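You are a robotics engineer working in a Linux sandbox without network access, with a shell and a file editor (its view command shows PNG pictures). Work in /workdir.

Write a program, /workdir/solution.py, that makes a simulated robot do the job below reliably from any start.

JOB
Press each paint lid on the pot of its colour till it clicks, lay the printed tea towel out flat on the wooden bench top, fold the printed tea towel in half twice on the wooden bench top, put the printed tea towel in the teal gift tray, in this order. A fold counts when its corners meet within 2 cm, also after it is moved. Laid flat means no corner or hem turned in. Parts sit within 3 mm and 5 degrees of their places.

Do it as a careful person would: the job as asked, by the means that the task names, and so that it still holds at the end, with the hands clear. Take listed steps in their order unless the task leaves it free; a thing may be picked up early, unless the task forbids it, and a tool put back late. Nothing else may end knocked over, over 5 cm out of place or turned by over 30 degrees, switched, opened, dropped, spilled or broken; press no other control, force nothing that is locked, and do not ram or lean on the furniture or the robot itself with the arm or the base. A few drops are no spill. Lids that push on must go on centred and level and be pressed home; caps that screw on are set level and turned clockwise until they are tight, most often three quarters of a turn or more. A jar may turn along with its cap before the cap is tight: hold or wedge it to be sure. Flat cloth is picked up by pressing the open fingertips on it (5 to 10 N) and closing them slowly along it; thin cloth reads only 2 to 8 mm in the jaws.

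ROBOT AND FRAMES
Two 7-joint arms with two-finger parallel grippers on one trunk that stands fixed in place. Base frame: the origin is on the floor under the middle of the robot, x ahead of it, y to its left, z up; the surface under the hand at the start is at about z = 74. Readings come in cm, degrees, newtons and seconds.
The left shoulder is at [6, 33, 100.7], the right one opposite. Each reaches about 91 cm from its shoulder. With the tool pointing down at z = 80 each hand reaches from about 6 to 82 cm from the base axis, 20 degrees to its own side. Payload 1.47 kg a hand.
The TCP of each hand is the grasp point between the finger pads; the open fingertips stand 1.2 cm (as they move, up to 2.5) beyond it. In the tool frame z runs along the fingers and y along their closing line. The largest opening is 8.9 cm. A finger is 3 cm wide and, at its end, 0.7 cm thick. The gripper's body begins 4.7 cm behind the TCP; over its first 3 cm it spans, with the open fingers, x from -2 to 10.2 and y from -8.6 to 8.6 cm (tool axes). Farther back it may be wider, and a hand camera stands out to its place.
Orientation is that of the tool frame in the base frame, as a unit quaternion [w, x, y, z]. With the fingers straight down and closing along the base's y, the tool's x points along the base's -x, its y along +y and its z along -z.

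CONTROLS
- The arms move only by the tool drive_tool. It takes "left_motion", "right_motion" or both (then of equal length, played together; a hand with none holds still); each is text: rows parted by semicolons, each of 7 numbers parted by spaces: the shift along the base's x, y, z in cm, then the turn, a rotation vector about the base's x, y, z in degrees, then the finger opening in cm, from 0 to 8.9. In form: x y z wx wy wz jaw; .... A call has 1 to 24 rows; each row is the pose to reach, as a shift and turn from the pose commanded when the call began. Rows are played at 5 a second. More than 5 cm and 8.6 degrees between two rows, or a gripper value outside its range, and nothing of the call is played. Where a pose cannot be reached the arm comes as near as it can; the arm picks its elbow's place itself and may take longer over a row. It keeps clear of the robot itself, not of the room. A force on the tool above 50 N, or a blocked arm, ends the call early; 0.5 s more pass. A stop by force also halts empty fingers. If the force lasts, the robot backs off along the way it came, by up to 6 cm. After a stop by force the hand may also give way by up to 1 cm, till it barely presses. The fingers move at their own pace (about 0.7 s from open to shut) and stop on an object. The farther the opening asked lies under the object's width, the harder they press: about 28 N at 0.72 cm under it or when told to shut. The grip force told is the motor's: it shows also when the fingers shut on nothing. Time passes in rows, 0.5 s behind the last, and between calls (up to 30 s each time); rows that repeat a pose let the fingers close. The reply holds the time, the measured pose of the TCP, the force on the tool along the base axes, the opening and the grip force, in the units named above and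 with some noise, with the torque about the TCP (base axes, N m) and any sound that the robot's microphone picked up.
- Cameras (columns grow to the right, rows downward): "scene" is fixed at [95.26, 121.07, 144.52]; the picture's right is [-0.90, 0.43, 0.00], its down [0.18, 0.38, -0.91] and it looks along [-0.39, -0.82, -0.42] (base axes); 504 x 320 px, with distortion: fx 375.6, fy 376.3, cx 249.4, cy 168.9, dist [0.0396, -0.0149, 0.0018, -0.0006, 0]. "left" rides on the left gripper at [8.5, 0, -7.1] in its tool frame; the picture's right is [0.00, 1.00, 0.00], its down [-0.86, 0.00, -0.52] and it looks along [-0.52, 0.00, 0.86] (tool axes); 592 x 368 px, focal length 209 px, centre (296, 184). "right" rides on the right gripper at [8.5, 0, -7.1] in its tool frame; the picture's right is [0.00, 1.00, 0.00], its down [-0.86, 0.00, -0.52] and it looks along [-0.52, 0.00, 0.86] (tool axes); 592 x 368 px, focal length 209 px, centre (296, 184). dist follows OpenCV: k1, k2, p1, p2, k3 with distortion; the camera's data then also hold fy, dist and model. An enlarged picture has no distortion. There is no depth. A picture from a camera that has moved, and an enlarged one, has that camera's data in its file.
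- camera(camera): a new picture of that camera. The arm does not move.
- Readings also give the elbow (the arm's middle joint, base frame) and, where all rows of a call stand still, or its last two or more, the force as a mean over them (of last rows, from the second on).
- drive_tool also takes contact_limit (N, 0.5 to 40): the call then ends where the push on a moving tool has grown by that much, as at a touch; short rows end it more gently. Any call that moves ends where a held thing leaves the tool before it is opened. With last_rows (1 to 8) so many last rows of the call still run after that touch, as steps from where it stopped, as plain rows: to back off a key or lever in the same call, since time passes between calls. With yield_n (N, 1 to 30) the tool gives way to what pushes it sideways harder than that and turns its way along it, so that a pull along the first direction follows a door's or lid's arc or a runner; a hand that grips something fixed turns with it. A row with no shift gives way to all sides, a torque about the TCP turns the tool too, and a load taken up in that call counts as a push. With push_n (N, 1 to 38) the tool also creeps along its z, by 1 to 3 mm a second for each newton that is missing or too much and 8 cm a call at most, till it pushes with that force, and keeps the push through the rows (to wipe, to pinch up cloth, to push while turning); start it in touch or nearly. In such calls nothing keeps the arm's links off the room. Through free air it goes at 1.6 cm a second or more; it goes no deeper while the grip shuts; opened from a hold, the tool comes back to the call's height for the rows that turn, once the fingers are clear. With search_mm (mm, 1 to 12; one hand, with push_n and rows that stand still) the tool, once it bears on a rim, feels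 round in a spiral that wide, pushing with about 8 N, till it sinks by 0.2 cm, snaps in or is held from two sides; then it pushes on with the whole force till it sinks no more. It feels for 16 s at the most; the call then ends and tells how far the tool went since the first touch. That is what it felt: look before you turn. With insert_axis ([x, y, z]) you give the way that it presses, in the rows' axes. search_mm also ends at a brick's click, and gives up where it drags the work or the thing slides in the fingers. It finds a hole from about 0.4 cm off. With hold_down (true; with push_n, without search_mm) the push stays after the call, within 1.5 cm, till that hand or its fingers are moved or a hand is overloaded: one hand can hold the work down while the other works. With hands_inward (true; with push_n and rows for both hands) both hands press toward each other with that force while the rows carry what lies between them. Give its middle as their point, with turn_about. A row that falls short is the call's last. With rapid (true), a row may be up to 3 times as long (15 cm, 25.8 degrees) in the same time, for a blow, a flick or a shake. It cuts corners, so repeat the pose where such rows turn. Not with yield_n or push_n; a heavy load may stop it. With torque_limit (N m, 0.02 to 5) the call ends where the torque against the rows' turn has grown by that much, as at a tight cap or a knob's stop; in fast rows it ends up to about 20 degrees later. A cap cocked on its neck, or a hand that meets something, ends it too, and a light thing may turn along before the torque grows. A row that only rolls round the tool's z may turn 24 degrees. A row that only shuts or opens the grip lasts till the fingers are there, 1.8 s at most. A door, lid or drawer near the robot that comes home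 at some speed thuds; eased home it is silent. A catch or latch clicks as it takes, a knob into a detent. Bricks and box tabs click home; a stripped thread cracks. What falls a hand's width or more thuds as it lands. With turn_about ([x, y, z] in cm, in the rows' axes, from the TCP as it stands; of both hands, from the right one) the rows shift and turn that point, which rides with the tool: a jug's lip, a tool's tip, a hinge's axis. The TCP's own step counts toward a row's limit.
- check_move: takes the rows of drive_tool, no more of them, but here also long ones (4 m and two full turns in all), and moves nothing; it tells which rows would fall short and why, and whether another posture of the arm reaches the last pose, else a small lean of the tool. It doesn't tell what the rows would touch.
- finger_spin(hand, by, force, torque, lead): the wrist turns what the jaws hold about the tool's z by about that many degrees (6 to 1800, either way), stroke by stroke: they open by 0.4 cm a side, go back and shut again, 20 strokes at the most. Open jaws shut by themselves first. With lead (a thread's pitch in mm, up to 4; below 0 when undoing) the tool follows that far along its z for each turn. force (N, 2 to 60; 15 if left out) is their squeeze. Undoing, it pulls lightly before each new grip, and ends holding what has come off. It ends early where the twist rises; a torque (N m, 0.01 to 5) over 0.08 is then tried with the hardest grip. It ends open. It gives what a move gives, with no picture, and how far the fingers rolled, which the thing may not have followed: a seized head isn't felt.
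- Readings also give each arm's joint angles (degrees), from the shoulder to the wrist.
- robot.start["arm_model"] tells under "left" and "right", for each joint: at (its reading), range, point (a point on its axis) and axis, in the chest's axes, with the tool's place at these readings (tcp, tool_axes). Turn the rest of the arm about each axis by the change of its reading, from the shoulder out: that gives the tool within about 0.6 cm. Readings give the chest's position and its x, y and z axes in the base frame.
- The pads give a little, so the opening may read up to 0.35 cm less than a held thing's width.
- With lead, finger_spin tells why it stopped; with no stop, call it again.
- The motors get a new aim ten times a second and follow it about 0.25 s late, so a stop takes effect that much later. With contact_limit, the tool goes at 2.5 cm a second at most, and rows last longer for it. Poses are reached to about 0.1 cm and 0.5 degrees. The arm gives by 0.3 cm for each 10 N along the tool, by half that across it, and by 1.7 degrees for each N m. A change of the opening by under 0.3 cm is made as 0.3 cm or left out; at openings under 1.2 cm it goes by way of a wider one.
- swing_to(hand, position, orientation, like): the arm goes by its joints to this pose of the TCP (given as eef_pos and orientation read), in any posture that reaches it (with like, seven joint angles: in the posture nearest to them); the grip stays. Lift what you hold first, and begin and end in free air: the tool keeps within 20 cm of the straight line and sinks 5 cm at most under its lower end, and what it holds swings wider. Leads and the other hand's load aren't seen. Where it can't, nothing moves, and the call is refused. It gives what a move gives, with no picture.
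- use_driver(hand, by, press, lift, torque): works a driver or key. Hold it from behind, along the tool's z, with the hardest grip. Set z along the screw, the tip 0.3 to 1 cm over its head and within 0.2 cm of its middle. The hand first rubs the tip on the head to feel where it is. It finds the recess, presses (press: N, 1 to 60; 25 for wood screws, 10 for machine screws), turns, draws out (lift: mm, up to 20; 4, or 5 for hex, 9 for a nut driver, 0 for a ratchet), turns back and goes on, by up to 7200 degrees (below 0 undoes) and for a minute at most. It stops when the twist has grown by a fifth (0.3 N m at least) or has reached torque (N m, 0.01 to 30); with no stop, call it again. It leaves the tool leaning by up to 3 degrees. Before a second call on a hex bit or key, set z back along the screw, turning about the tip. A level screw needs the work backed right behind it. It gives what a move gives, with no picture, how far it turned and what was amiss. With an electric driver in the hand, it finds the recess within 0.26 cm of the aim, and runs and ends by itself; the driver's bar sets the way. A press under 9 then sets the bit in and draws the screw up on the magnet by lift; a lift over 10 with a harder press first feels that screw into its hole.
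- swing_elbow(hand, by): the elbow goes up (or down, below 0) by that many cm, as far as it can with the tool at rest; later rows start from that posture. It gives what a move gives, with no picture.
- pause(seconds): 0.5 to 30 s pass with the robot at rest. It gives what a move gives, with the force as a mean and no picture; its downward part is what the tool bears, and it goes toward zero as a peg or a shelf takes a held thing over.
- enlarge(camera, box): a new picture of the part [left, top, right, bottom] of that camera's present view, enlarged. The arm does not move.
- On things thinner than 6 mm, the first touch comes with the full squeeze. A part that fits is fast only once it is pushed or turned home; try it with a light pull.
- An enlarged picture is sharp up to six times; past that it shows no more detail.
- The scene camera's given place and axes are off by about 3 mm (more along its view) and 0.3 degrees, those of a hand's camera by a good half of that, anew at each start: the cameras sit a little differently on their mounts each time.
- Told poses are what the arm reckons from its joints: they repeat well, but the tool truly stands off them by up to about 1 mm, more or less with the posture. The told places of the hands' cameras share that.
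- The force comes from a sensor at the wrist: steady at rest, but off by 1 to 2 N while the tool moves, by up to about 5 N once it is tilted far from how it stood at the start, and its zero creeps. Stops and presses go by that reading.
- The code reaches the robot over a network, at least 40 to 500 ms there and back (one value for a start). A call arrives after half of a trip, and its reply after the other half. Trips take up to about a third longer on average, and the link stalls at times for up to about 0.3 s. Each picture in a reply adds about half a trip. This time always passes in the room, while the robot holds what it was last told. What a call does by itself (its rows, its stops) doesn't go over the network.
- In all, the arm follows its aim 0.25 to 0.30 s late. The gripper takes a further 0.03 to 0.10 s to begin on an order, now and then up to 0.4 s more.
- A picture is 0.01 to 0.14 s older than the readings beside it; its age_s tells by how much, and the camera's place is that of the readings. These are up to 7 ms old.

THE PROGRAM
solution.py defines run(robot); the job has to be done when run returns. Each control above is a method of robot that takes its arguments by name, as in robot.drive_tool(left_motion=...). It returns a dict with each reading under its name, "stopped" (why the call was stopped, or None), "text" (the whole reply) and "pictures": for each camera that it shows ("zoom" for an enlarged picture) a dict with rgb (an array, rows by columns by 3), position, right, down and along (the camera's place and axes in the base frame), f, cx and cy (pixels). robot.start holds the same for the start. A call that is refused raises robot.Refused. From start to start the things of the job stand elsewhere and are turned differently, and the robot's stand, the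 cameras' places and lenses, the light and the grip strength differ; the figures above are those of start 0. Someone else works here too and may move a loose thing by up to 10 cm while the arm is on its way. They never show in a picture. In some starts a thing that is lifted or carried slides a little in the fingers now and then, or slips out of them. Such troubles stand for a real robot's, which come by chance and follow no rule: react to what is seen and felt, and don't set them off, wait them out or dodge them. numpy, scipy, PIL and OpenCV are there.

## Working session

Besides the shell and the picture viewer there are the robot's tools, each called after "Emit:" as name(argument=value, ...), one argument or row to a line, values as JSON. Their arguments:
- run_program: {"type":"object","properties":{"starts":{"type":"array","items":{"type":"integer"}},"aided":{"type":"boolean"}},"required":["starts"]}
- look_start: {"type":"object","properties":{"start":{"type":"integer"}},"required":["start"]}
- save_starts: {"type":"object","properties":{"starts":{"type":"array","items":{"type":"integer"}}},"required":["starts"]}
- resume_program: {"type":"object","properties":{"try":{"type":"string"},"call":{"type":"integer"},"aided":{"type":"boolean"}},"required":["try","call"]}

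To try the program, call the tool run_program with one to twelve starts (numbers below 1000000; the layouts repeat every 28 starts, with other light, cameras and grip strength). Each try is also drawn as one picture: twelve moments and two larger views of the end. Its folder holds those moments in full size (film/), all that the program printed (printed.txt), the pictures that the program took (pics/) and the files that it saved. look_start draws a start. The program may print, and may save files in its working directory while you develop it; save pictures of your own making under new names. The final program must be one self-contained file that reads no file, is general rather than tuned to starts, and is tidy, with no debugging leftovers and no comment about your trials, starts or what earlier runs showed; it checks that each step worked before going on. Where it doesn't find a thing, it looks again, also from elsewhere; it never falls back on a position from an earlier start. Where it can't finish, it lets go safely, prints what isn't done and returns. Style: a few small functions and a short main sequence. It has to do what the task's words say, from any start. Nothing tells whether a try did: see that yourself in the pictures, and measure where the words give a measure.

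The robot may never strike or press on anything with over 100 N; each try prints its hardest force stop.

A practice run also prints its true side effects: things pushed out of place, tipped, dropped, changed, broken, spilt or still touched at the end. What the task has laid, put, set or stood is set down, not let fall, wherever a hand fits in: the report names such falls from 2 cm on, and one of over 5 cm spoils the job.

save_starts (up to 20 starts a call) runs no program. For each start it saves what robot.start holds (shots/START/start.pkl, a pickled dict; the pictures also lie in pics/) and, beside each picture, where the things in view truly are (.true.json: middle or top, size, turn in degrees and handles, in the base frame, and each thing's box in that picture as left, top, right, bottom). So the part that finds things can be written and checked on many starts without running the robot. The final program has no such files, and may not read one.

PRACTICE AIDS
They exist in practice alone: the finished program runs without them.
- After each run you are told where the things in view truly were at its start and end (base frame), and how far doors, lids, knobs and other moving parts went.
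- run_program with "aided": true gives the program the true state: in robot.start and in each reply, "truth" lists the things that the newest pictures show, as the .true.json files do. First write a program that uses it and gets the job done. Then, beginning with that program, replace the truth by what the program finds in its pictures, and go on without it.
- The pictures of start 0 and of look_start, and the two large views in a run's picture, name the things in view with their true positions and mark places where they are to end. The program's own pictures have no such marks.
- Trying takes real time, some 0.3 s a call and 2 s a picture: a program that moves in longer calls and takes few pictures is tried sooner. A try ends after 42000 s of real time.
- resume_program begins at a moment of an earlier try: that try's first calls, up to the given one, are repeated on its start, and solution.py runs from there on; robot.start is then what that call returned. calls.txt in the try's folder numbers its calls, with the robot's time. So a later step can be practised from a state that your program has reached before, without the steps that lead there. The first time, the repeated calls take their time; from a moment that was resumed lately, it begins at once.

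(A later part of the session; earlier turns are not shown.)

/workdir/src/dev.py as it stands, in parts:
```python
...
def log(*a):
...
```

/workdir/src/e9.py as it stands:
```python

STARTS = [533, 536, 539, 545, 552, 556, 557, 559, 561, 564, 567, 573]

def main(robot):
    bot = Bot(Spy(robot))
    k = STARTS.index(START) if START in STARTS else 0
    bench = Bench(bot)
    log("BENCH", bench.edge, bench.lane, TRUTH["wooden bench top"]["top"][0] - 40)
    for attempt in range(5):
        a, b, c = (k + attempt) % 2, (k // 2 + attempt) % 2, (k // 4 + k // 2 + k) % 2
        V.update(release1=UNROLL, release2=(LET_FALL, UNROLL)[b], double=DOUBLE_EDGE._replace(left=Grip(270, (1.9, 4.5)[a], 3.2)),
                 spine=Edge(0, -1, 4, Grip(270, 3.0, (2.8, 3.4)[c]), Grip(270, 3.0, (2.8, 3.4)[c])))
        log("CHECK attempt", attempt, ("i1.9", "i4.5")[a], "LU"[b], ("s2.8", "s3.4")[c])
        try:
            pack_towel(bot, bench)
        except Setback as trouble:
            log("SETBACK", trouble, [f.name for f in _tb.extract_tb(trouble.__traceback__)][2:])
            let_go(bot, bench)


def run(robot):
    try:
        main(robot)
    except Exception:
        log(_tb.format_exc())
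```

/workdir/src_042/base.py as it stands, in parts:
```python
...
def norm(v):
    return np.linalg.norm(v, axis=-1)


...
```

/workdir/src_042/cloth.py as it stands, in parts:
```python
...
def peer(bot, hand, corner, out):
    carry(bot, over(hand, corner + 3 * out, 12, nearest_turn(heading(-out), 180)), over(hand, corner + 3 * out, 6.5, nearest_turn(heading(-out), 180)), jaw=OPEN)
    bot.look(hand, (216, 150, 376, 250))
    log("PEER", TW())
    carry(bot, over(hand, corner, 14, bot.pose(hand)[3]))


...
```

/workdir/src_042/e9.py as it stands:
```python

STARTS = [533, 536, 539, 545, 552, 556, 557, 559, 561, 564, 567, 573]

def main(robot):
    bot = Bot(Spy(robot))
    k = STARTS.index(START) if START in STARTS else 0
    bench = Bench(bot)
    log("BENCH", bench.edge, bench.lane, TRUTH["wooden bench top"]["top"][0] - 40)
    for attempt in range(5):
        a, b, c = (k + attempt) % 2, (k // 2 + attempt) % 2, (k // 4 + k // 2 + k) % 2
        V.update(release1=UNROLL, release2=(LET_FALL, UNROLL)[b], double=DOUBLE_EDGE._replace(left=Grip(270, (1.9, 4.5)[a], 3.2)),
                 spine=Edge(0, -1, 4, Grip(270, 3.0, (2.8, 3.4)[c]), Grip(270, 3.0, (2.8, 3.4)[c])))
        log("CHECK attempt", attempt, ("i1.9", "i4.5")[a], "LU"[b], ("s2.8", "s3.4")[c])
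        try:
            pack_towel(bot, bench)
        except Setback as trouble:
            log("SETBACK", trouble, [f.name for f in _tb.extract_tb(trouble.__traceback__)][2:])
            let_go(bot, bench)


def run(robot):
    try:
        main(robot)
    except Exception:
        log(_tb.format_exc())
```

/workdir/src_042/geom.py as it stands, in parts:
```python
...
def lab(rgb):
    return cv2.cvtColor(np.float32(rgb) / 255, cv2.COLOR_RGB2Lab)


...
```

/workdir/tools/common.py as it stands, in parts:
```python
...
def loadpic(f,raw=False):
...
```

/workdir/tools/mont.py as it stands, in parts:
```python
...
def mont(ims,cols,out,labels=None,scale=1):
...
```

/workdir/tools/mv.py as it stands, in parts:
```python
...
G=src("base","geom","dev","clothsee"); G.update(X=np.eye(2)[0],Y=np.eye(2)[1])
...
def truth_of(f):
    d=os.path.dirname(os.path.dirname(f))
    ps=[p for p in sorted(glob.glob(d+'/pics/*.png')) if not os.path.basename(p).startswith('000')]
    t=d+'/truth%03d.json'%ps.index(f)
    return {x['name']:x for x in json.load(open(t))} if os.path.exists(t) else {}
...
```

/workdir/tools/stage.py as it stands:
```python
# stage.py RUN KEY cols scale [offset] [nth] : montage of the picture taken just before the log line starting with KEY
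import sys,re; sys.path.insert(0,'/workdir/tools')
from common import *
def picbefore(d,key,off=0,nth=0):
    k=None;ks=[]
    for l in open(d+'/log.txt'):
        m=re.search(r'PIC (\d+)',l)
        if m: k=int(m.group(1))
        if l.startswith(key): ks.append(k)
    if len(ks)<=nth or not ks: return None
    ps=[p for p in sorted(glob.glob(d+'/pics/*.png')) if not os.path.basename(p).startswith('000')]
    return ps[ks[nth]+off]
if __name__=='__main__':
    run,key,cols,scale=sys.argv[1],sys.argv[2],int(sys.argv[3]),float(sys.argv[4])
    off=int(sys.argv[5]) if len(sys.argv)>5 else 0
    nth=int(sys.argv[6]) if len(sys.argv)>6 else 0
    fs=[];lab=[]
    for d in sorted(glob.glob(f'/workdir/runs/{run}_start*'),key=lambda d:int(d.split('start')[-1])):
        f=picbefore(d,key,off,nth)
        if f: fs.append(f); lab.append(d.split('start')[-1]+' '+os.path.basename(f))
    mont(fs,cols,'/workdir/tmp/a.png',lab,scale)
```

```bash
cd /workdir; cat tools/mv.py tools/common.py tools/im.py tools/zz.py; python tools/f3.py 042 - "CORNERS 0,JUDGE,INTRAY" | grep -v "flat[0-9]* z.*F1 R(4" | sed 's/flat[0-9]* z([^)]*)//' | cut -c1-150
```

```text
# mv.py RUN start:KEY[:off[:nth]],... cols scale [z] [x0 y0 x1 y1]: plan views with masks, corners, truth
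import sys; sys.path.insert(0,'/workdir/tools')
from stage import *
G=src("base","geom","dev","clothsee"); G.update(X=np.eye(2)[0],Y=np.eye(2)[1])
def edge_of(d):
    for l in open(d+'/log.txt'):
        if l.startswith('BENCH'): return float(l.split()[3])
    return 22.3
def truth_of(f):
    d=os.path.dirname(os.path.dirname(f))
    ps=[p for p in sorted(glob.glob(d+'/pics/*.png')) if not os.path.basename(p).startswith('000')]
    t=d+'/truth%03d.json'%ps.index(f)
    return {x['name']:x for x in json.load(open(t))} if os.path.exists(t) else {}
def draw(f,z=74.2,area=((12,-55),(100,45)),edge=None,cell=0.2):
    d=os.path.dirname(os.path.dirname(f))
    pic=loadpic(f); S=G['Scene'](pic,z,((max(area[0][0],edge or edge_of(d)),area[0][1]),area[1]),cell)
    im=np.uint8(S.rgb[:,:,::-1]).copy()
    P=lambda xy:tuple(int(round(v)) for v in ((np.array(xy[:2])-S.low)/S.cell)[::-1])
    cs,_=cv2.findContours(np.uint8(S.cloth),cv2.RETR_LIST,cv2.CHAIN_APPROX_NONE); cv2.drawContours(im,cs,-1,(0,255,0),1)
    try:
        for c in S.corners(1):
            col=(0,0,255) if c.flaw<.25 else (0,160,255)
            cv2.line(im,P(c.xy),P(c.xy+c.long*6),col,1); cv2.line(im,P(c.xy),P(c.xy+c.short*3),col,1)
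    except Exception as e: print(e)
    for c in truth_of(f).get('printed tea towel',{}).get('own_corners',[]): cv2.circle(im,P(c),3,(255,0,255),1)
    return im[::-1,::-1].copy()
if __name__=='__main__':
    run,keys,cols,scale=sys.argv[1:5]
    z=float(sys.argv[5]) if len(sys.argv)>5 else 74.2
    area=((12,-55),(100,45)) if len(sys.argv)<7 else np.array(list(map(float,sys.argv[6:10]))).reshape(2,2)
    ims=[];lab=[]
    for k in keys.split(','):
        a=k.split(':'); d=f'/workdir/runs/{run}_start{a[0]}' if run!='-' else glob.glob(f'/workdir/runs/{a[0]}_*')[0]
        f=picbefore(d,a[1],*map(int,a[2:]))
        if f: ims.append(draw(f,z,area)); lab.append(k)
    mont(ims,int(cols),'/workdir/tmp/a.png',lab,float(scale))
import sys,json,glob,os,pickle,cv2,numpy as np
sys.path.insert(0,'/workdir/tools')
from mont import mont
import re
GAINS={}
def loadpic(f,raw=False):
    p=json.load(open(f[:-4]+'.json'))
    for k in ('position','right','down','along'): p[k]=np.array(p[k],float)
    p['rgb']=cv2.imread(f)[:,:,::-1].copy(); p['file']=f
    if not raw and '/runs/' in f and not f.endswith('scene.png'):
        d=os.path.dirname(os.path.dirname(f)); cam=f[:-4].split('_')[-1]
        if cam=='zoom':
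            ps=[q for q in sorted(glob.glob(d+'/pics/*.png')) if not os.path.basename(q).startswith('000')]
            cam=re.search(r'PIC %d (\w+)'%ps.index(f),open(d+'/log.txt').read()).group(1)
        if cam!='scene':
            if (d,cam) not in GAINS: GAINS[d,cam]=src('base','geom')['white_balance'](loadpic(d+'/pics/000_%s.png'%cam,True))
            p['rgb']=np.uint8(np.minimum(p['rgb']*GAINS[d,cam],255))
    return p
def runpics(r):
    return [loadpic(f) for f in sorted(glob.glob(f'/workdir/runs/{r}/pics/*.png')) if not os.path.basename(f).startswith('000')]
def start(s): return pickle.load(open(f'/workdir/shots/{s}/start.pkl','rb'))
def truth(s): return {t['name']:t for t in json.load(open(f'/workdir/shots/{s%28}/pics/000_scene.true.json'))['things']}
def src(*names):
    g={}
    exec(''.join(open(f'/workdir/src/{n}.py').read() for n in names),g)
    return g
# im.py cols scale RUN_startS:callnum,callnum[@l,t,r,b] ... -> tmp/a.png
import sys,glob; sys.path.insert(0,'/workdir/tools')
from common import *
ims=[];lab=[]
for a in sys.argv[3:]:
    a,*box=a.split('@'); d,ns=a.split(':')
    for n in ns.split(','):
        f=glob.glob(f'/workdir/runs/{d}/pics/{int(n):03d}_*.png')[0]
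        im=cv2.imread(f)
        if box:
            l,t,r,b=map(int,box[0].split(',')); im=im[t:b,l:r]
        ims.append(im); lab.append(d[4:]+':'+n)
h=max(i.shape[0] for i in ims); w=max(i.shape[1] for i in ims)
ims=[cv2.resize(i,(w,h)) for i in ims]
mont(ims,int(sys.argv[1]),'/workdir/tmp/a.png',lab,float(sys.argv[2]))
# zz.py RUN_startS cols scale [first [last]] : all zoom pictures
import sys,glob; sys.path.insert(0,'/workdir/tools')
from common import *
fs=sorted(glob.glob('/workdir/runs/%s/pics/*zoom.png'%sys.argv[1]))[slice(*(list(map(int,sys.argv[4:6]))+[None,None])[:2])]
mont([cv2.imread(f) for f in fs],int(sys.argv[2]),'/workdir/tmp/a.png',[f.split('/')[-1][:-9] for f in fs],float(sys.argv[3]))
== 533 [] 2691 s
     T0.23/0.23 F1 R(-0.1 -1.4) L( 0.1  1.0) z( 0.1  1.6  2.0  0.4)
    JUDGE  (-0.3 -0.2  0.1) (-0.3  1.1  0.1) ( 0.7  0.7  0.1) (-0.0 -1.6  1.7) xy 2.6 3d 3.1 T0.23/1.09
    INTRAY (-0.5  0.3  0.1) ( 0.8  0.6  0.3) ( 0.3  1.0  0.4) (-0.7 -1.9  1.3) xy 3.1 3d 3.2 F0.99/0.4 T0.36/1.06
    INTRAY (-0.5  0.1  0.1) ( 0.8  0.4  0.2) ( 0.2  0.9  0.2) (-0.6 -1.4  1.3) xy 2.4 3d 2.7
    CHECK attempt 1 i4.5 U s2.8
== 536 [] 3134 s
     T0.29/0.22 F1 R( 0.7 -0.5) L( 1.6  1.5) z( 1.1  0.7  2.1  1.0)
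    SETBACK the edge is out of shape ['finish', 'fold_across', 'turn_over', 'take_edge']
    CHECK attempt 1 i1.9 U s3.4
     T0.25/0.32 F1 R( 1.6 -0.2) L(-1.0  0.8) z( 0.5  2.2  1.7  0.1)
    JUDGE  ( 0.5 -0.9  0.1) ( 0.8 -0.2  0.2) ( 0.5  1.0  1.0) (-1.9  0.0  2.1) xy 2.7 3d 3.3 T0.4/0.25
    INTRAY ( 0.0  0.0  0.3) ( 1.1  0.0  0.4) ( 0.4  0.9  1.6) (-1.5 -1.0  2.1) xy 2.9 3d 3.3 F1.15/0.4 T0.43/0.36
    INTRAY ( 0.0 -0.1  0.3) ( 1.3 -0.0  0.1) ( 0.3  1.1  1.1) (-1.7 -0.8  2.0) xy 3.1 3d 3.6
    CHECK attempt 2 i4.5 L s3.4
== 539 [] 2908 s
     T0.24/0.24 F1 R( 0.1  1.4) L(-0.1  1.7) z( 0.3  1.6  4.1  1.2)
    JUDGE  (-1.0  1.5  0.1) (-0.2  0.1  0.2) ( 2.5 -1.0  0.2) (-1.2 -0.5  2.5) xy 4.2 3d 4.4 T0.32/0.24
    INTRAY (-1.3  1.2  0.1) (-0.3  0.2  0.1) ( 1.8  0.1  0.6) (-0.3 -1.4  1.2) xy 3.3 3d 3.3 T0.56/0.41
    INTRAY (-1.5  1.1  0.1) (-0.5  0.1  0.1) ( 1.6 -0.1  0.5) ( 0.2 -1.2  0.8) xy 3.3 3d 3.3
    CHECK attempt 1 i4.5 L s3.4
     T0.24/0.27 F1 R( 0.2  0.5) L(-1.2  0.7) z( 0.3  1.0  0.1  0.1)
    JUDGE  (-0.2 -0.0  0.1) (-0.3  0.1  0.3) ( 1.2  0.3  2.5) (-0.7 -0.3  3.1) xy 2.0 3d 3.1 T0.32/0.44
    F1.12/0.41 F1.04/0.36 F1.04/0.48 SETBACK the fingers did not get the whole edge ['finish', 'put_in_tray', 'take_edge']
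    CHECK attempt 2 i1.9 U s3.4
== 545 [] 2805 s
     T0.27/0.27 F1 R( 1.3 -1.0) L( 0.1  0.9) z( 1.0  1.7  0.8  0.9)
    JUDGE  ( 1.0  0.9  0.2) (-0.0  1.9  1.2) ( 0.4  2.1  2.1) (-1.2 -4.8  0.8) xy 7.1 3d 7.2 T0.34/0.27
    SETBACK gross fold 2 ['finish', 'GROSS2']
    CHECK attempt 1 i1.9 L s2.8
== 552 [] 3159 s
     T0.29/0.2 F1 R(-0.2 -0.1) L( 0.4  0.3) z( 0.1  0.2  1.6  0.8)
    JUDGE  (-0.5  0.9  0.1) (-0.4  1.0  0.2) ( 0.5  0.4  0.8) ( 0.3 -2.2  2.3) xy 3.3 3d 3.9 T0.32/1.12
    F1.12/0.48 F0.92/0.48 F1.24/1.2 SETBACK the fingers did not get the whole edge ['finish', 'put_in_tray', 'take_edge']
    CHECK attempt 1 i4.5 U s3.4
     T0.24/0.24 F1 R( 0.1 -1.5) L(-1.8  1.6) z( 0.6  0.3  1.2  0.1)
    JUDGE  ( 0.1 -0.7  0.4) ( 0.0  0.8  0.3) ( 1.3 -0.5  0.1) (-1.5  0.4  1.2) xy 2.9 3d 3.1 T0.36/1.08
    INTRAY (-0.1  0.6  0.1) ( 0.3  0.9  0.3) ( 1.1 -0.8  0.1) (-1.4 -0.6  1.0) xy 2.5 3d 2.7 F1.27/0.36 F1.32/0.4 T0.6/0.43
    INTRAY (-0.1  0.3  0.1) ( 0.3  0.8  0.3) ( 1.2 -0.9  0.1) (-1.3 -0.1  1.1) xy 2.6 3d 2.8
    CHECK attempt 2 i1.9 L s3.4
== 556 [] 2602 s
     T0.28/0.28 F1 R( 2.0 -0.1) L( 0.2  0.6) z( 0.1  2.1  1.7  1.7)
    JUDGE  ( 5.3  5.5  0.1) ( 4.2  5.7  1.8) ( 3.9  5.1  1.2) (-13.5 -16.3  1.0) xy 28.8 3d 28.8 T0.95/0.28
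    SETBACK gross fold 2 ['finish', 'GROSS2']
    CHECK attempt 1 i1.9 U s2.8
== 557 [] 3351 s
     T0.21/0.28 F1 R( 0.2  0.4) L(-1.8  1.6) z( 0.1  0.3  0.4  0.5)
    JUDGE  ( 1.2 -0.6  0.1) ( 0.9 -0.9  0.3) ( 0.3  1.1  0.6) (-2.5  0.4  0.7) xy 3.8 3d 3.9 T0.21/0.28
    INTRAY ( 0.6  0.3  0.1) ( 0.7 -0.3  0.1) (-0.0  0.8  0.8) (-1.2 -0.7  0.8) xy 2.1 3d 2.2 T0.32/0.28
    INTRAY ( 0.6  0.3  0.1) ( 0.7 -0.3  0.1) (-0.1  0.8  0.7) (-1.3 -0.8  0.8) xy 2.2 3d 2.3
    CHECK attempt 1 i4.5 L s2.8
     T0.28/0.21 F1 R( 0.3 -1.1) L( 1.4  0.6) z( 0.1  0.5  1.9  0.1)
    JUDGE  ( 0.0  0.4  0.1) (-0.5  1.4  0.7) ( 0.3 -0.1  2.0) ( 0.1 -1.8  2.3) xy 3.3 3d 3.6 T0.76/0.32
    INTRAY (-0.3  1.1  0.1) (-0.6  1.3  0.7) ( 0.0  0.1  1.8) ( 0.8 -2.4  2.2) xy 4.0 3d 4.2 F0.85/0.44 T0.44/0.44
    INTRAY (-0.4  0.9  0.1) (-0.8  1.0  0.5) ( 0.0  0.1  1.0) ( 1.2 -1.9  1.6) xy 3.5 3d 3.7
    CHECK attempt 2 i1.9 U s2.8
== 559 [] 2729 s
     T0.23/0.23 F1 R( 0.2 -0.7) L( 0.3  0.7) z( 0.2  0.2  2.1  0.1)
    JUDGE  (-0.5  0.3  0.1) (-0.2  0.8  0.1) ( 0.8  0.6  0.1) (-0.1 -1.7  2.8) xy 2.5 3d 3.7 T0.79/0.96
    INTRAY (-0.7  0.9  0.3) (-0.5  1.0  0.4) ( 1.1  0.6  0.5) ( 0.1 -2.3  2.2) xy 3.4 3d 3.8 F1.06/0.43 T0.43/0.69
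    INTRAY (-0.9  0.5  0.2) (-0.6  0.6  0.3) ( 1.0  0.3  0.3) ( 0.5 -1.5  2.1) xy 2.4 3d 3.1
    CHECK attempt 1 i1.9 L s3.4
== 561 [] 2794 s
     T0.25/0.29 F1 R( 1.3 -0.3) L( 0.3  0.7) z( 0.3  1.7  0.6  0.5)
    JUDGE  ( 4.6  6.0  0.1) ( 4.0  5.8  1.0) ( 5.0  5.2  1.6) (-13.7 -16.9  1.1) xy 29.3 3d 29.3 T1.08/0.36
    SETBACK gross fold 2 ['finish', 'GROSS2']
    CHECK attempt 1 i4.5 U s2.8
== 564 [] 2710 s
     T0.24/0.24 F1 R( 1.4 -0.5) L( 0.2  0.7) z( 0.1  2.2  1.6  1.4)
    JUDGE  ( 0.3  0.0  0.1) (-0.2  0.6  0.4) (-0.5  0.1  0.5) ( 0.5 -0.8  1.3) xy 1.6 3d 1.8 T0.84/0.35
    INTRAY (-0.4  1.3  0.1) (-0.6  0.1  1.2) ( 0.6 -0.2  0.5) ( 0.5 -1.2  0.7) xy 2.7 3d 2.7 F1.17/0.44 T0.55/0.48
    INTRAY (-0.6  1.1  0.1) (-0.8 -0.1  0.8) ( 0.6 -0.3  0.2) ( 0.9 -0.8  0.2) xy 2.4 3d 2.4
    CHECK attempt 1 i1.9 U s3.4
== 567 [] 2783 s
     T0.92/0.28 F1 R( 2.0 -0.6) L( 0.6  0.8) z( 0.8  1.4  1.6  1.2)
    JUDGE  ( 1.2  0.8  0.5) (-0.5  1.2  0.7) ( 1.2  0.9  0.6) (-2.0 -2.9  2.8) xy 5.0 3d 5.4 T0.32/0.32
    SETBACK gross fold 2 ['finish', 'GROSS2']
    CHECK attempt 1 i4.5 L s3.4
     T0.2/0.24 F1 R( 0.3  0.2) L(-0.1  0.5) z( 0.1  0.5  0.5  0.5)
    JUDGE  ( 4.4  4.8  0.1) ( 3.9  4.8  0.3) ( 5.6  3.4  1.2) (-13.9 -13.0  0.9) xy 25.5 3d 25.5 T1.04/0.4
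    SETBACK gross fold 2 ['finish', 'GROSS2']
    CHECK attempt 2 i1.9 U s3.4
== 573 [] 2843 s
     T0.21/0.23 F1 R( 0.9  0.1) L( 7.7  0.2) z( 0.1  0.9  2.2  0.9)
    SETBACK gross fold 1 ['fold_along', 'GROSS']
    CHECK attempt 1 i1.9 L s2.8
     Traceback (most recent call last):
```

```bash
cd /workdir; cat > tools/peer.py <<'E'
# peer.py RUN KEY limit cols scale [off]: pictures before KEY where true spread < limit, with true corners drawn
import sys; sys.path.insert(0,'/workdir/tools')
from mv import *
run,key,lim,cols,scale=sys.argv[1:6]; off=int(sys.argv[6]) if len(sys.argv)>6 else 0
ims=[];lab=[]
for d in sorted(glob.glob(f'/workdir/runs/{run}_start*')):
    n=sum(l.startswith(key) for l in open(d+'/log.txt'))
    for k in range(n):
        f=picbefore(d,key,off,k)
        if not f: continue
        T=truth_of(f).get('printed tea towel')
        if not T: continue
        c=np.array(T['own_corners']); e=np.linalg.norm((c[:,None]-c)[...,:2],axis=-1).max()
        if e>float(lim): continue
        pic=loadpic(f); im=pic['rgb'][:,:,::-1].copy()
        for p in G['project'](pic,c): cv2.circle(im,tuple(int(v) for v in p),4,(255,0,255),1)
        ims.append(cv2.resize(im,(592,368))); lab.append('%s:%d %.1f'%(d.split('start')[1],k,e))
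mont(ims,int(cols),'/workdir/tmp/a.png',lab,float(scale))
E
python tools/peer.py 041 PEER 3.3 3 1.0; cat tools/stage.py | head -30
```

```text
# stage.py RUN KEY cols scale [offset] [nth] : montage of the picture taken just before the log line starting with KEY
import sys,re; sys.path.insert(0,'/workdir/tools')
from common import *
def picbefore(d,key,off=0,nth=0):
    k=None;ks=[]
    for l in open(d+'/log.txt'):
        m=re.search(r'PIC (\d+)',l)
        if m: k=int(m.group(1))
        if l.startswith(key): ks.append(k)
    if len(ks)<=nth or not ks: return None
    ps=[p for p in sorted(glob.glob(d+'/pics/*.png')) if not os.path.basename(p).startswith('000')]
    return ps[ks[nth]+off]
if __name__=='__main__':
    run,key,cols,scale=sys.argv[1],sys.argv[2],int(sys.argv[3]),float(sys.argv[4])
    off=int(sys.argv[5]) if len(sys.argv)>5 else 0
    nth=int(sys.argv[6]) if len(sys.argv)>6 else 0
    fs=[];lab=[]
    for d in sorted(glob.glob(f'/workdir/runs/{run}_start*'),key=lambda d:int(d.split('start')[-1])):
        f=picbefore(d,key,off,nth)
        if f: fs.append(f); lab.append(d.split('start')[-1]+' '+os.path.basename(f))
    mont(fs,cols,'/workdir/tmp/a.png',lab,scale)
```

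View /workdir/tmp/a.png

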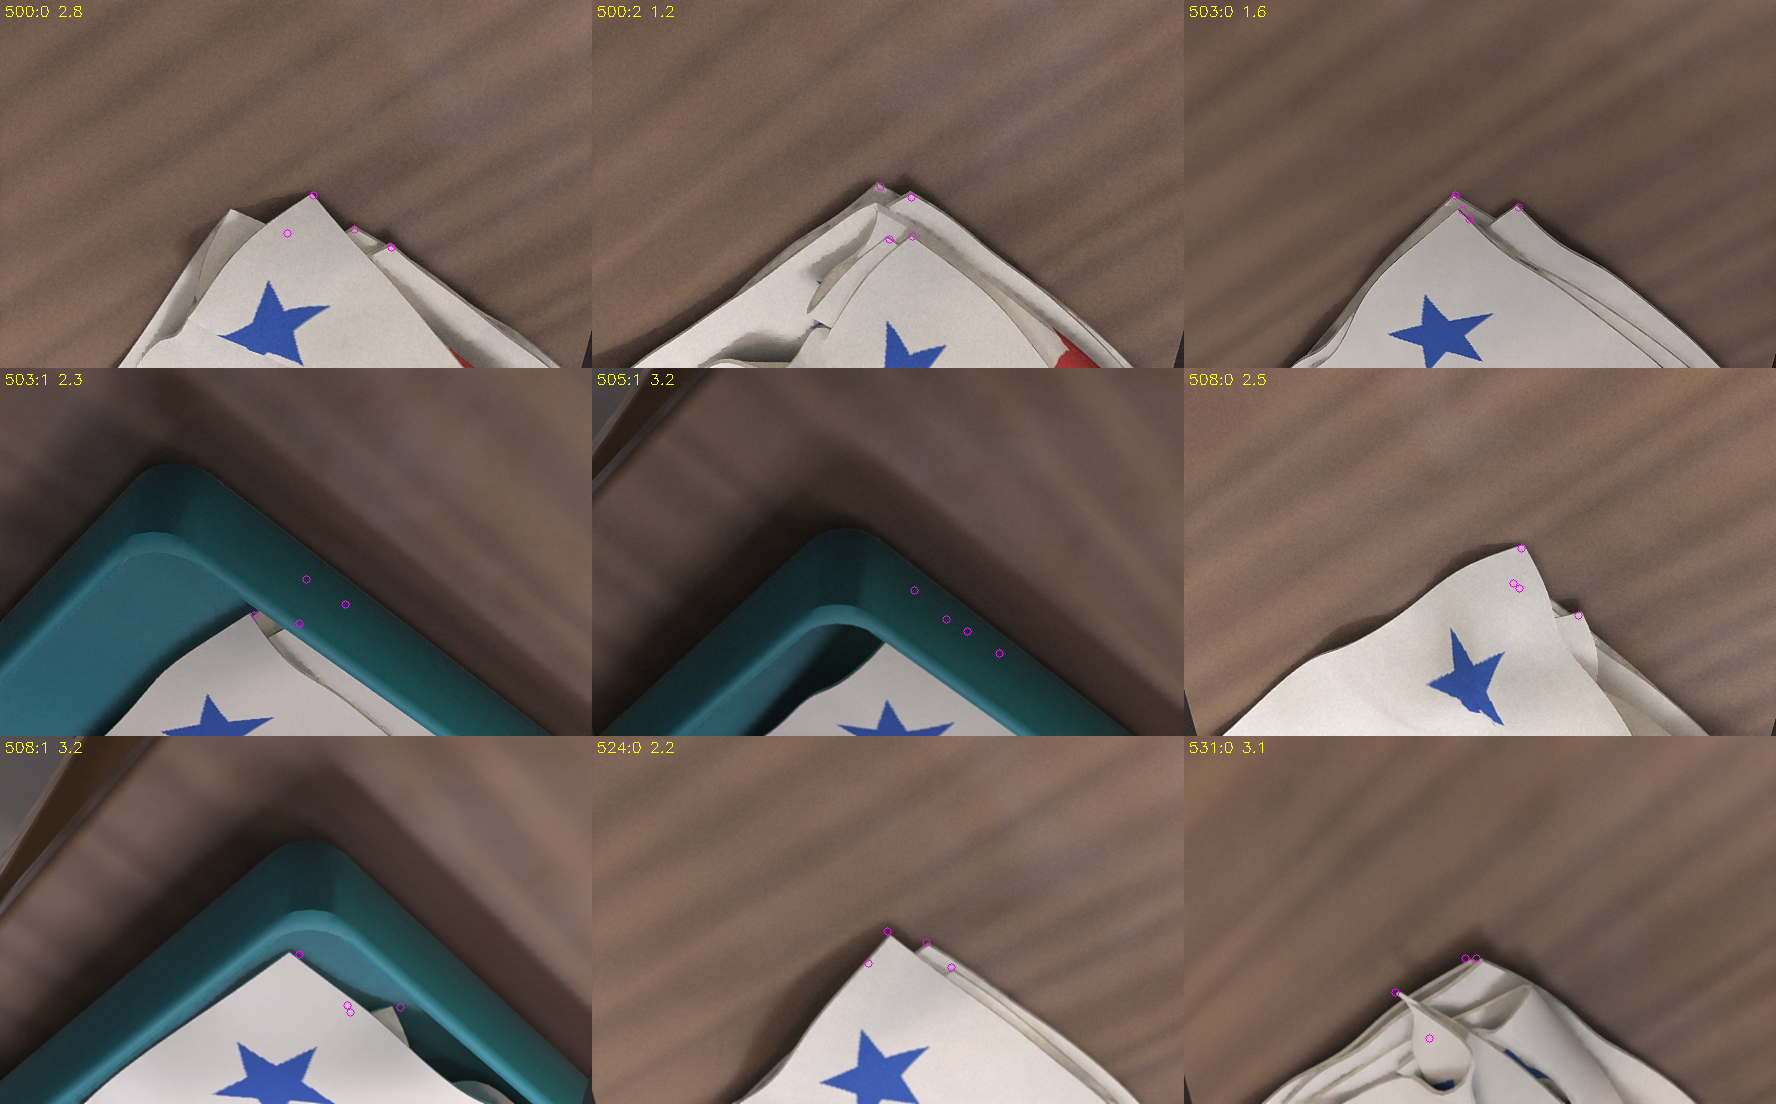

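```bash
cd /workdir; ls src_034; grep -n "Edge(" src_034/cloth.py; sed -n '/^def stroke/,/^def pinch/p;/^def close_on/,/^def set_down/p;/^def turn_over/,$p' src_034/cloth.py; cat src_034/devcloth.py | head -5; cat src_034/e9.py
```

```text
base.py
cloth.py
clothsee.py
dev.py
devcloth.py
dry.py
e1.py
e10.py
e11.py
e12.py
e13.py
e14.py
e15.py
e16.py
e17.py
e18.py
e19.py
e2.py
e20.py
e3.py
e4.py
e5.py
e6.py
e7.py
e8.py
e9.py
geom.py
lids.py
lidsee.py
12:LOOSE_EDGES = [Edge(way, -1, 1, Grip(270, inset), Grip(yaw, 2.5)) for way, yaw in ((90, 90), (22, 270)) for inset in (2.5, 4.5)]
13:SINGLE_EDGE = Edge(90, -1, 1, Grip(270, INSET), Grip(90, INSET))
14:DOUBLE_EDGE = Edge(0, -1, 2, Grip(270, INSET, 2.2), Grip(270, 2.8, 3.2))
15:FOURFOLD_EDGE = Edge(180, -1, 4, Grip(90, 1.0, 4.0, 30), Grip(90, INSET, 2.6))
def stroke(bot, bites, jaws, thickness, base, force, heights=(8, 3.5, 1.5)):
    """One fingertip holds the cloth down at the bite, while the other one, farther out and that much lower, goes through these openings."""
    def touching(bite, jaw):
        height = base + thickness * (1 - min(jaw, 3) / 6)
        return pose(bite.xy + bite.out * jaw / 2, TOP + 0.05 + height, bite.yaw, -bite.out * np.degrees(thickness / max(jaw, 3)))

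    def at(h, jaw):
        return advance(touching(bites[h], jaw) + levelled(hardest)[h] - hardest[h], TIP - tip_length(jaw))

    hardest = {h: max((raised(touching(bite, jaw), 2) for jaw in jaws), key=lambda p: stretch(h, p)) for h, bite in bites.items()}
    carry(bot, *({h: reachable(h, raised(at(h, jaws[0]), z), 64.2) for h in bites} for z in heights), jaw=jaws[0])
    zero = {h: bot.force(h)[2] for h in bites}
    carry(bot, {h: at(h, jaws[0]) for h in bites}, step=0.4)
    for _ in range(4):
        press = {h: bot.force(h)[2] - zero[h] for h in bites}
        give = {h: vec(0, 0, np.clip((press[h] - force) / 33, -force / 30, 0.6), 0, 0, 0) for h in bites}
        if min(press.values()) > 0.6 * force - 2.7:
            break
        bot.play({h: [[*give[h], jaws[0]]] for h in bites})
    log("PRESS", *press.values())
    if max(press.values()) > 35:
        raise Setback("the fingers stand on something")
    bot.play({h: [[*(motion(at(h, jaws[0]), at(h, jaw)) + give[h]), jaw] for jaw in jaws] for h in bites})


def pinch(bot, bench, bites, opening, thickness, base=0.0, force=7):
def close_on(bot, bench, hold):
    """Returns whether all layers came up with the fingers."""
    thickness, force = {1: (LAYER, 7), 2: (0.23, 12), 4: (0.46, 10)}[hold.edge.layers]
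    opening = max(hold.edge.left.depth, hold.edge.right.depth) + hold.deeper + GAP
    stroke(bot, hold.bites, (*np.arange(opening, 1.3 if hold.edge.layers == 1 else 0.9, -0.5), 0), thickness, 0, force, (5.5, 3, 1.5))
    if hold.edge.layers == 1:
        carry(bot, above(hold.bites, 2.8), step=1.5)
        return min(map(bot.width, HANDS)) > 0.15
    far = np.argmax(hold.ends[:, 0])
    zoom(bot, [HANDS[far]], "shut")
    log("SHUT", bot.pose(HANDS[far])[:3], TW())
    carry(bot, hold.lifted(0, 2.5), hold.lifted(7, 6.5, 0.3), step=2)
    behind = bench.see(HANDS[far], hold.ends[far], 12).cover(hold.ends[far] - 2 * X, 4)
    log("BEHIND", behind)
    return min(map(bot.width, HANDS)) > 0.15 and behind < 0.06


def take_edge(bot, bench, scene, edge):
    """Lifts all layers of the edge by its two ends."""
    hold = Hold(edge, scene.ends(scene.axis(toward(edge.way)), edge.side))
    for deeper in (0, 0.4, 0.8):
        if edge.layers == 4:
            carry(bot, *(above(hold.bites, 7) | {"right": above(hold.bites, z)["right"]} for z in (20, 11)), jaw=OPEN)
        else:
            carry(bot, above(hold.bites, 10), jaw=OPEN)
        hold = Hold(edge, bench.ends_below(hold.ends, edge.side, 0.4 if edge.layers == 1 else 1.1), deeper)
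        log("ENDS", edge.layers, deeper, *hold.ends, TW())
        if not hold.possible(bench):
            raise Setback("the edge is out of shape")
        held = close_on(bot, bench, hold)
        zoom(bot, HANDS, "edge")
        log("HELD", held, *[bot.width(h) for h in HANDS], *[bot.pose(h)[:3] for h in HANDS], TW())
        if held:
            return hold
        carry(bot, hold.lifted(-0.3, 2), hold.lifted(-0.5, 0.3 + 0.1 * edge.layers), step=1.5)
        release(bot, {h: bite.out for h, bite in hold.bites.items()}, LET_FALL)
    raise Setback("the fingers did not get the whole edge")


def set_down(bot, goal, out):
def turn_over(bot, bench, scene, edge, low, high, arc, level):
    """Lifts the edge toward the opposite one, whose middle is first drawn within these bounds. Returns the hold and the ends of the lower half."""
    ends = scene.ends(scene.axis(toward(edge.way)), -edge.side)
    across, hold = way_of(ends), take_edge(bot, bench, scene, edge)
    ends += ends.mean(0).clip(low, high) - ends.mean(0)
    carry(bot, *(hold.poses(ends.mean(0) - right_of(across) * back, across, side, height) for back, height, side in arc), step=2.8)
    ends = bench.ends_below(ends, 1, level, 8.5)
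    log("TAILS", *ends, norm(ends[0] - ends[1]) - hold.length, TW())
    if abs(norm(ends[0] - ends[1]) - hold.length) > 3:
        raise Setback("the lower half is out of shape")
    return hold, ends


def fold_along(bot, bench, scene):
    """Turns the near half over onto the far one."""
    arc = (29, 26, 0), (22, 20.5, 0), (14, 13, 0)
    hold, ends = turn_over(bot, bench, scene, SINGLE_EDGE, None, (max(bench.edge + 28, 55), bench.tray[1] - 40), arc, 0.4)
    ends += np.outer(V["beyond1"], right_of(way_of(ends)))
    middle, across = ends.mean(0), way_of(ends)
    carry(bot, hold.poses(middle - right_of(across) * 6, across, 1, 7), step=2.8)
    lay_edge(bot, hold, middle, across, 1, 0.95, PAT_DOWN)
    return bench.close_view(middle - X * LONG / 4)


def fold_across(bot, bench, scene):
    """Turns the left half over onto the right one."""
    arc = (25, 13, 0), (16, 12, 0), (10, 9, 0.4), (6, 7, 0.7)
    hold, ends = turn_over(bot, bench, scene, V["double"], (0, min(-12, bench.tray[1] - 35)), None, arc, 1.1)
    across = way_of(ends)
    middle = ends[0] + across * (V["along2"] - hold.length / 2) + right_of(across) * V["beyond2"]
    lay_edge(bot, hold, middle, across, 1, 0.88, LET_FALL)
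    return bench.close_view(middle + Y * SHORT / 4)


def put_in_tray(bot, bench, scene):
    """Lifts the folded towel by its open side, so that the corners are held together, and lays it in with its fold first."""
    hold, across, side = take_edge(bot, bench, scene, V["fourfold"]), bench.tray_way, V["side"]
    start, angle, out = hold.ends.mean(0) + 9 * Y, heading(way_of(hold.ends)) % 360, side * right_of(across)
    way = (0, 0.1, 11), (0.05, 0.25, 17), (0.2, 0.45, 21), (0.5, 0.7, 22), (1, 1, 22)
    carry(bot, *(hold.poses(start + (bench.tray - 9 * out - start) * gone, toward(angle + (90 - angle) * turned), 0, z) for gone, turned, z in way), step=3.5)
    bot.look("scene"); bot.look("left"); bot.look("right"); log("HUNG", TW())
    carry(bot, *(hold.poses(bench.tray - out * back, across, side * flat, z) for back, z, flat in ((9, 15.5, 0), (7, 12.5, 0), (0, 8, 0.4))), step=2)
    lay_edge(bot, hold, bench.tray + 8.3 * out, across, side, 1.3, LET_FALL)


def let_go(bot, bench):
    """Lays down in the lane whatever the hands still hold, and lifts them clear."""
    for h in HANDS:
        bot.relax(h)
    holding = [h for h in HANDS if bot.jaw[h] == 0 and bot.width(h) > 0.08]
    if holding and max(bot.pose(h)[2] for h in holding) > TOP + 8:
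        middle = np.mean([bot.pose(h)[:2] for h in HANDS], 0)
        spread = {h: (bot.pose(h)[:2] - middle) * min(1, 45 / apart(bot)) for h in HANDS}
        bot.follow({h: [reachable(h, pose(vec(bench.edge + ahead, bench.lane + 3) + spread[h], TOP + height, bot.pose(h)[3]))
                        for ahead, height in ((16, 42), (36, 25), (36, 5))] for h in HANDS})
    bot.fingers(HANDS, 4)
    for h in sorted(HANDS, key=lambda h: -bot.pose(h)[0]):
        clear = raised(bot.pose(h), max(0, TOP + 14 - bot.pose(h)[2]))
        bot.go(h, *(reachable(h, clear + vec(0, SIDE[h] * aside, 0, 0, 0, 0)) for aside in (0, 10)))


V.update(double=DOUBLE_EDGE, fourfold=FOURFOLD_EDGE)


def pack_towel(bot, bench, scene=None):
    scene = scene or flatten(bot, bench)
    finish(bot, bench, fold_along(bot, bench, scene))


def finish(bot, bench, scene):
    put_in_tray(bot, bench, fold_across(bot, bench, scene))
    carry(bot, over("left", bench.tray + (0, 2), 22, 270) | over("right", (bench.edge + 20, bench.lane - 5), 24), jaw=OPEN)
    bot.look("left"); log("END", TW())


V = {"beyond1": (-0.35, 0.35), "beyond2": -0.3, "along2": 1.0, "side": -1}



STARTS = [281, 284, 287, 293, 300, 304, 305, 307, 309, 312, 315, 321]

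def main(robot):
    bot = Bot(Spy(robot))
    k = STARTS.index(START) if START in STARTS else 0
    V.update(double=DOUBLE_EDGE._replace(left=Grip(270, INSET, (1.9, 2.6)[k % 2])),
             fourfold=FOURFOLD_EDGE._replace(right=Grip(90, INSET, (2.2, 3.0)[k // 2 % 2])),
             side=(-1, -1, 1)[k % 3])
    log("VARIANT", V)
    bench = Bench(bot)
    log("BENCH", bench.edge, bench.lane, TRUTH["wooden bench top"]["top"][0] - 40)
    for _ in range(5):
        try:
            scene = flatten(bot, bench)
            break
        except Setback as trouble:
            log("SETBACK", trouble, [f.name for f in _tb.extract_tb(trouble.__traceback__)][2:])
            let_go(bot, bench)
    try:
        pack_towel(bot, bench, scene)
    except Setback as trouble:
        log("SETBACK", trouble, [f.name for f in _tb.extract_tb(trouble.__traceback__)][2:])
        let_go(bot, bench)


def run(robot):
    try:
        main(robot)
    except Exception:
        log(_tb.format_exc())
```

```bash
cd /workdir; for r in 030 034; do python tools/f3.py $r - "CORNERS,JUDGE,INTRAY" | sed 's/flat[0-9]* z([^)]*)//' | cut -c1-140; done; head -5 runs/044_start552/calls.txt; tail -3 runs/044_start552/calls.txt
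```

```text
== 225 [] 3005 s
== 228 [] 3428 s
== 231 [] 3826 s
     T0.24/0.96 SETBACK the edge is out of shape ['finish', 'fold_across', 'turn_over', 'take_edge']
== 237 [] 4101 s
     T0.28/0.28 SETBACK a hand fell short ['finish', 'fold_across', 'turn_over', 'take_edge', 'close_on', 'stroke', 'carry']
== 244 [] 4820 s
     T0.24/0.29 T0.24/0.29 T0.41/0.36 SETBACK a hand fell short ['finish', 'put_in_tray', 'carry']
== 248 [] 3700 s
     T0.25/0.25 T0.25/0.25 T0.39/0.31 SETBACK a hand fell short ['finish', 'put_in_tray', 'carry']
== 249 [] 3590 s
== 251 [] 3579 s
     T0.24/0.16 SETBACK a hand fell short ['finish', 'fold_across', 'turn_over', 'take_edge', 'close_on', 'stroke', 'carry']
== 256 [] 3335 s
     T0.25/0.29 F0.11/0.4 T0.32/0.22 F0.29/0.5 SETBACK the edge is out of shape ['finish', 'put_in_tray', 'take_edge']
== 272 [] 3097 s
== 276 [] 4576 s
== 279 [] 3911 s
     T0.24/0.19 T0.24/0.29 T0.45/0.29 SETBACK a hand fell short ['finish', 'put_in_tray', 'carry']
== 281 [] 3809 s
== 284 [] 3930 s
== 287 [] 930 s
== 293 [] 4390 s
== 300 [] 3650 s
== 304 [] 3075 s
     T0.27/0.27 T0.23/0.31 SETBACK stopped in row 5 (right hand): the held thing left the tool; the commanded pose is now the measured one [
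== 305 [] 2893 s
== 307 [] 3426 s
== 309 [] 4140 s
== 312 [] 3110 s
== 315 [] 3403 s
== 321 [] 706 s
1 5.3 s drive_tool
2 5.5 s camera
3 11.2 s drive_tool
4 14.0 s drive_tool
5 15.0 s swing_elbow
215 326.9 s drive_tool
216 327.0 s enlarge
217 328.5 s drive_tool
```

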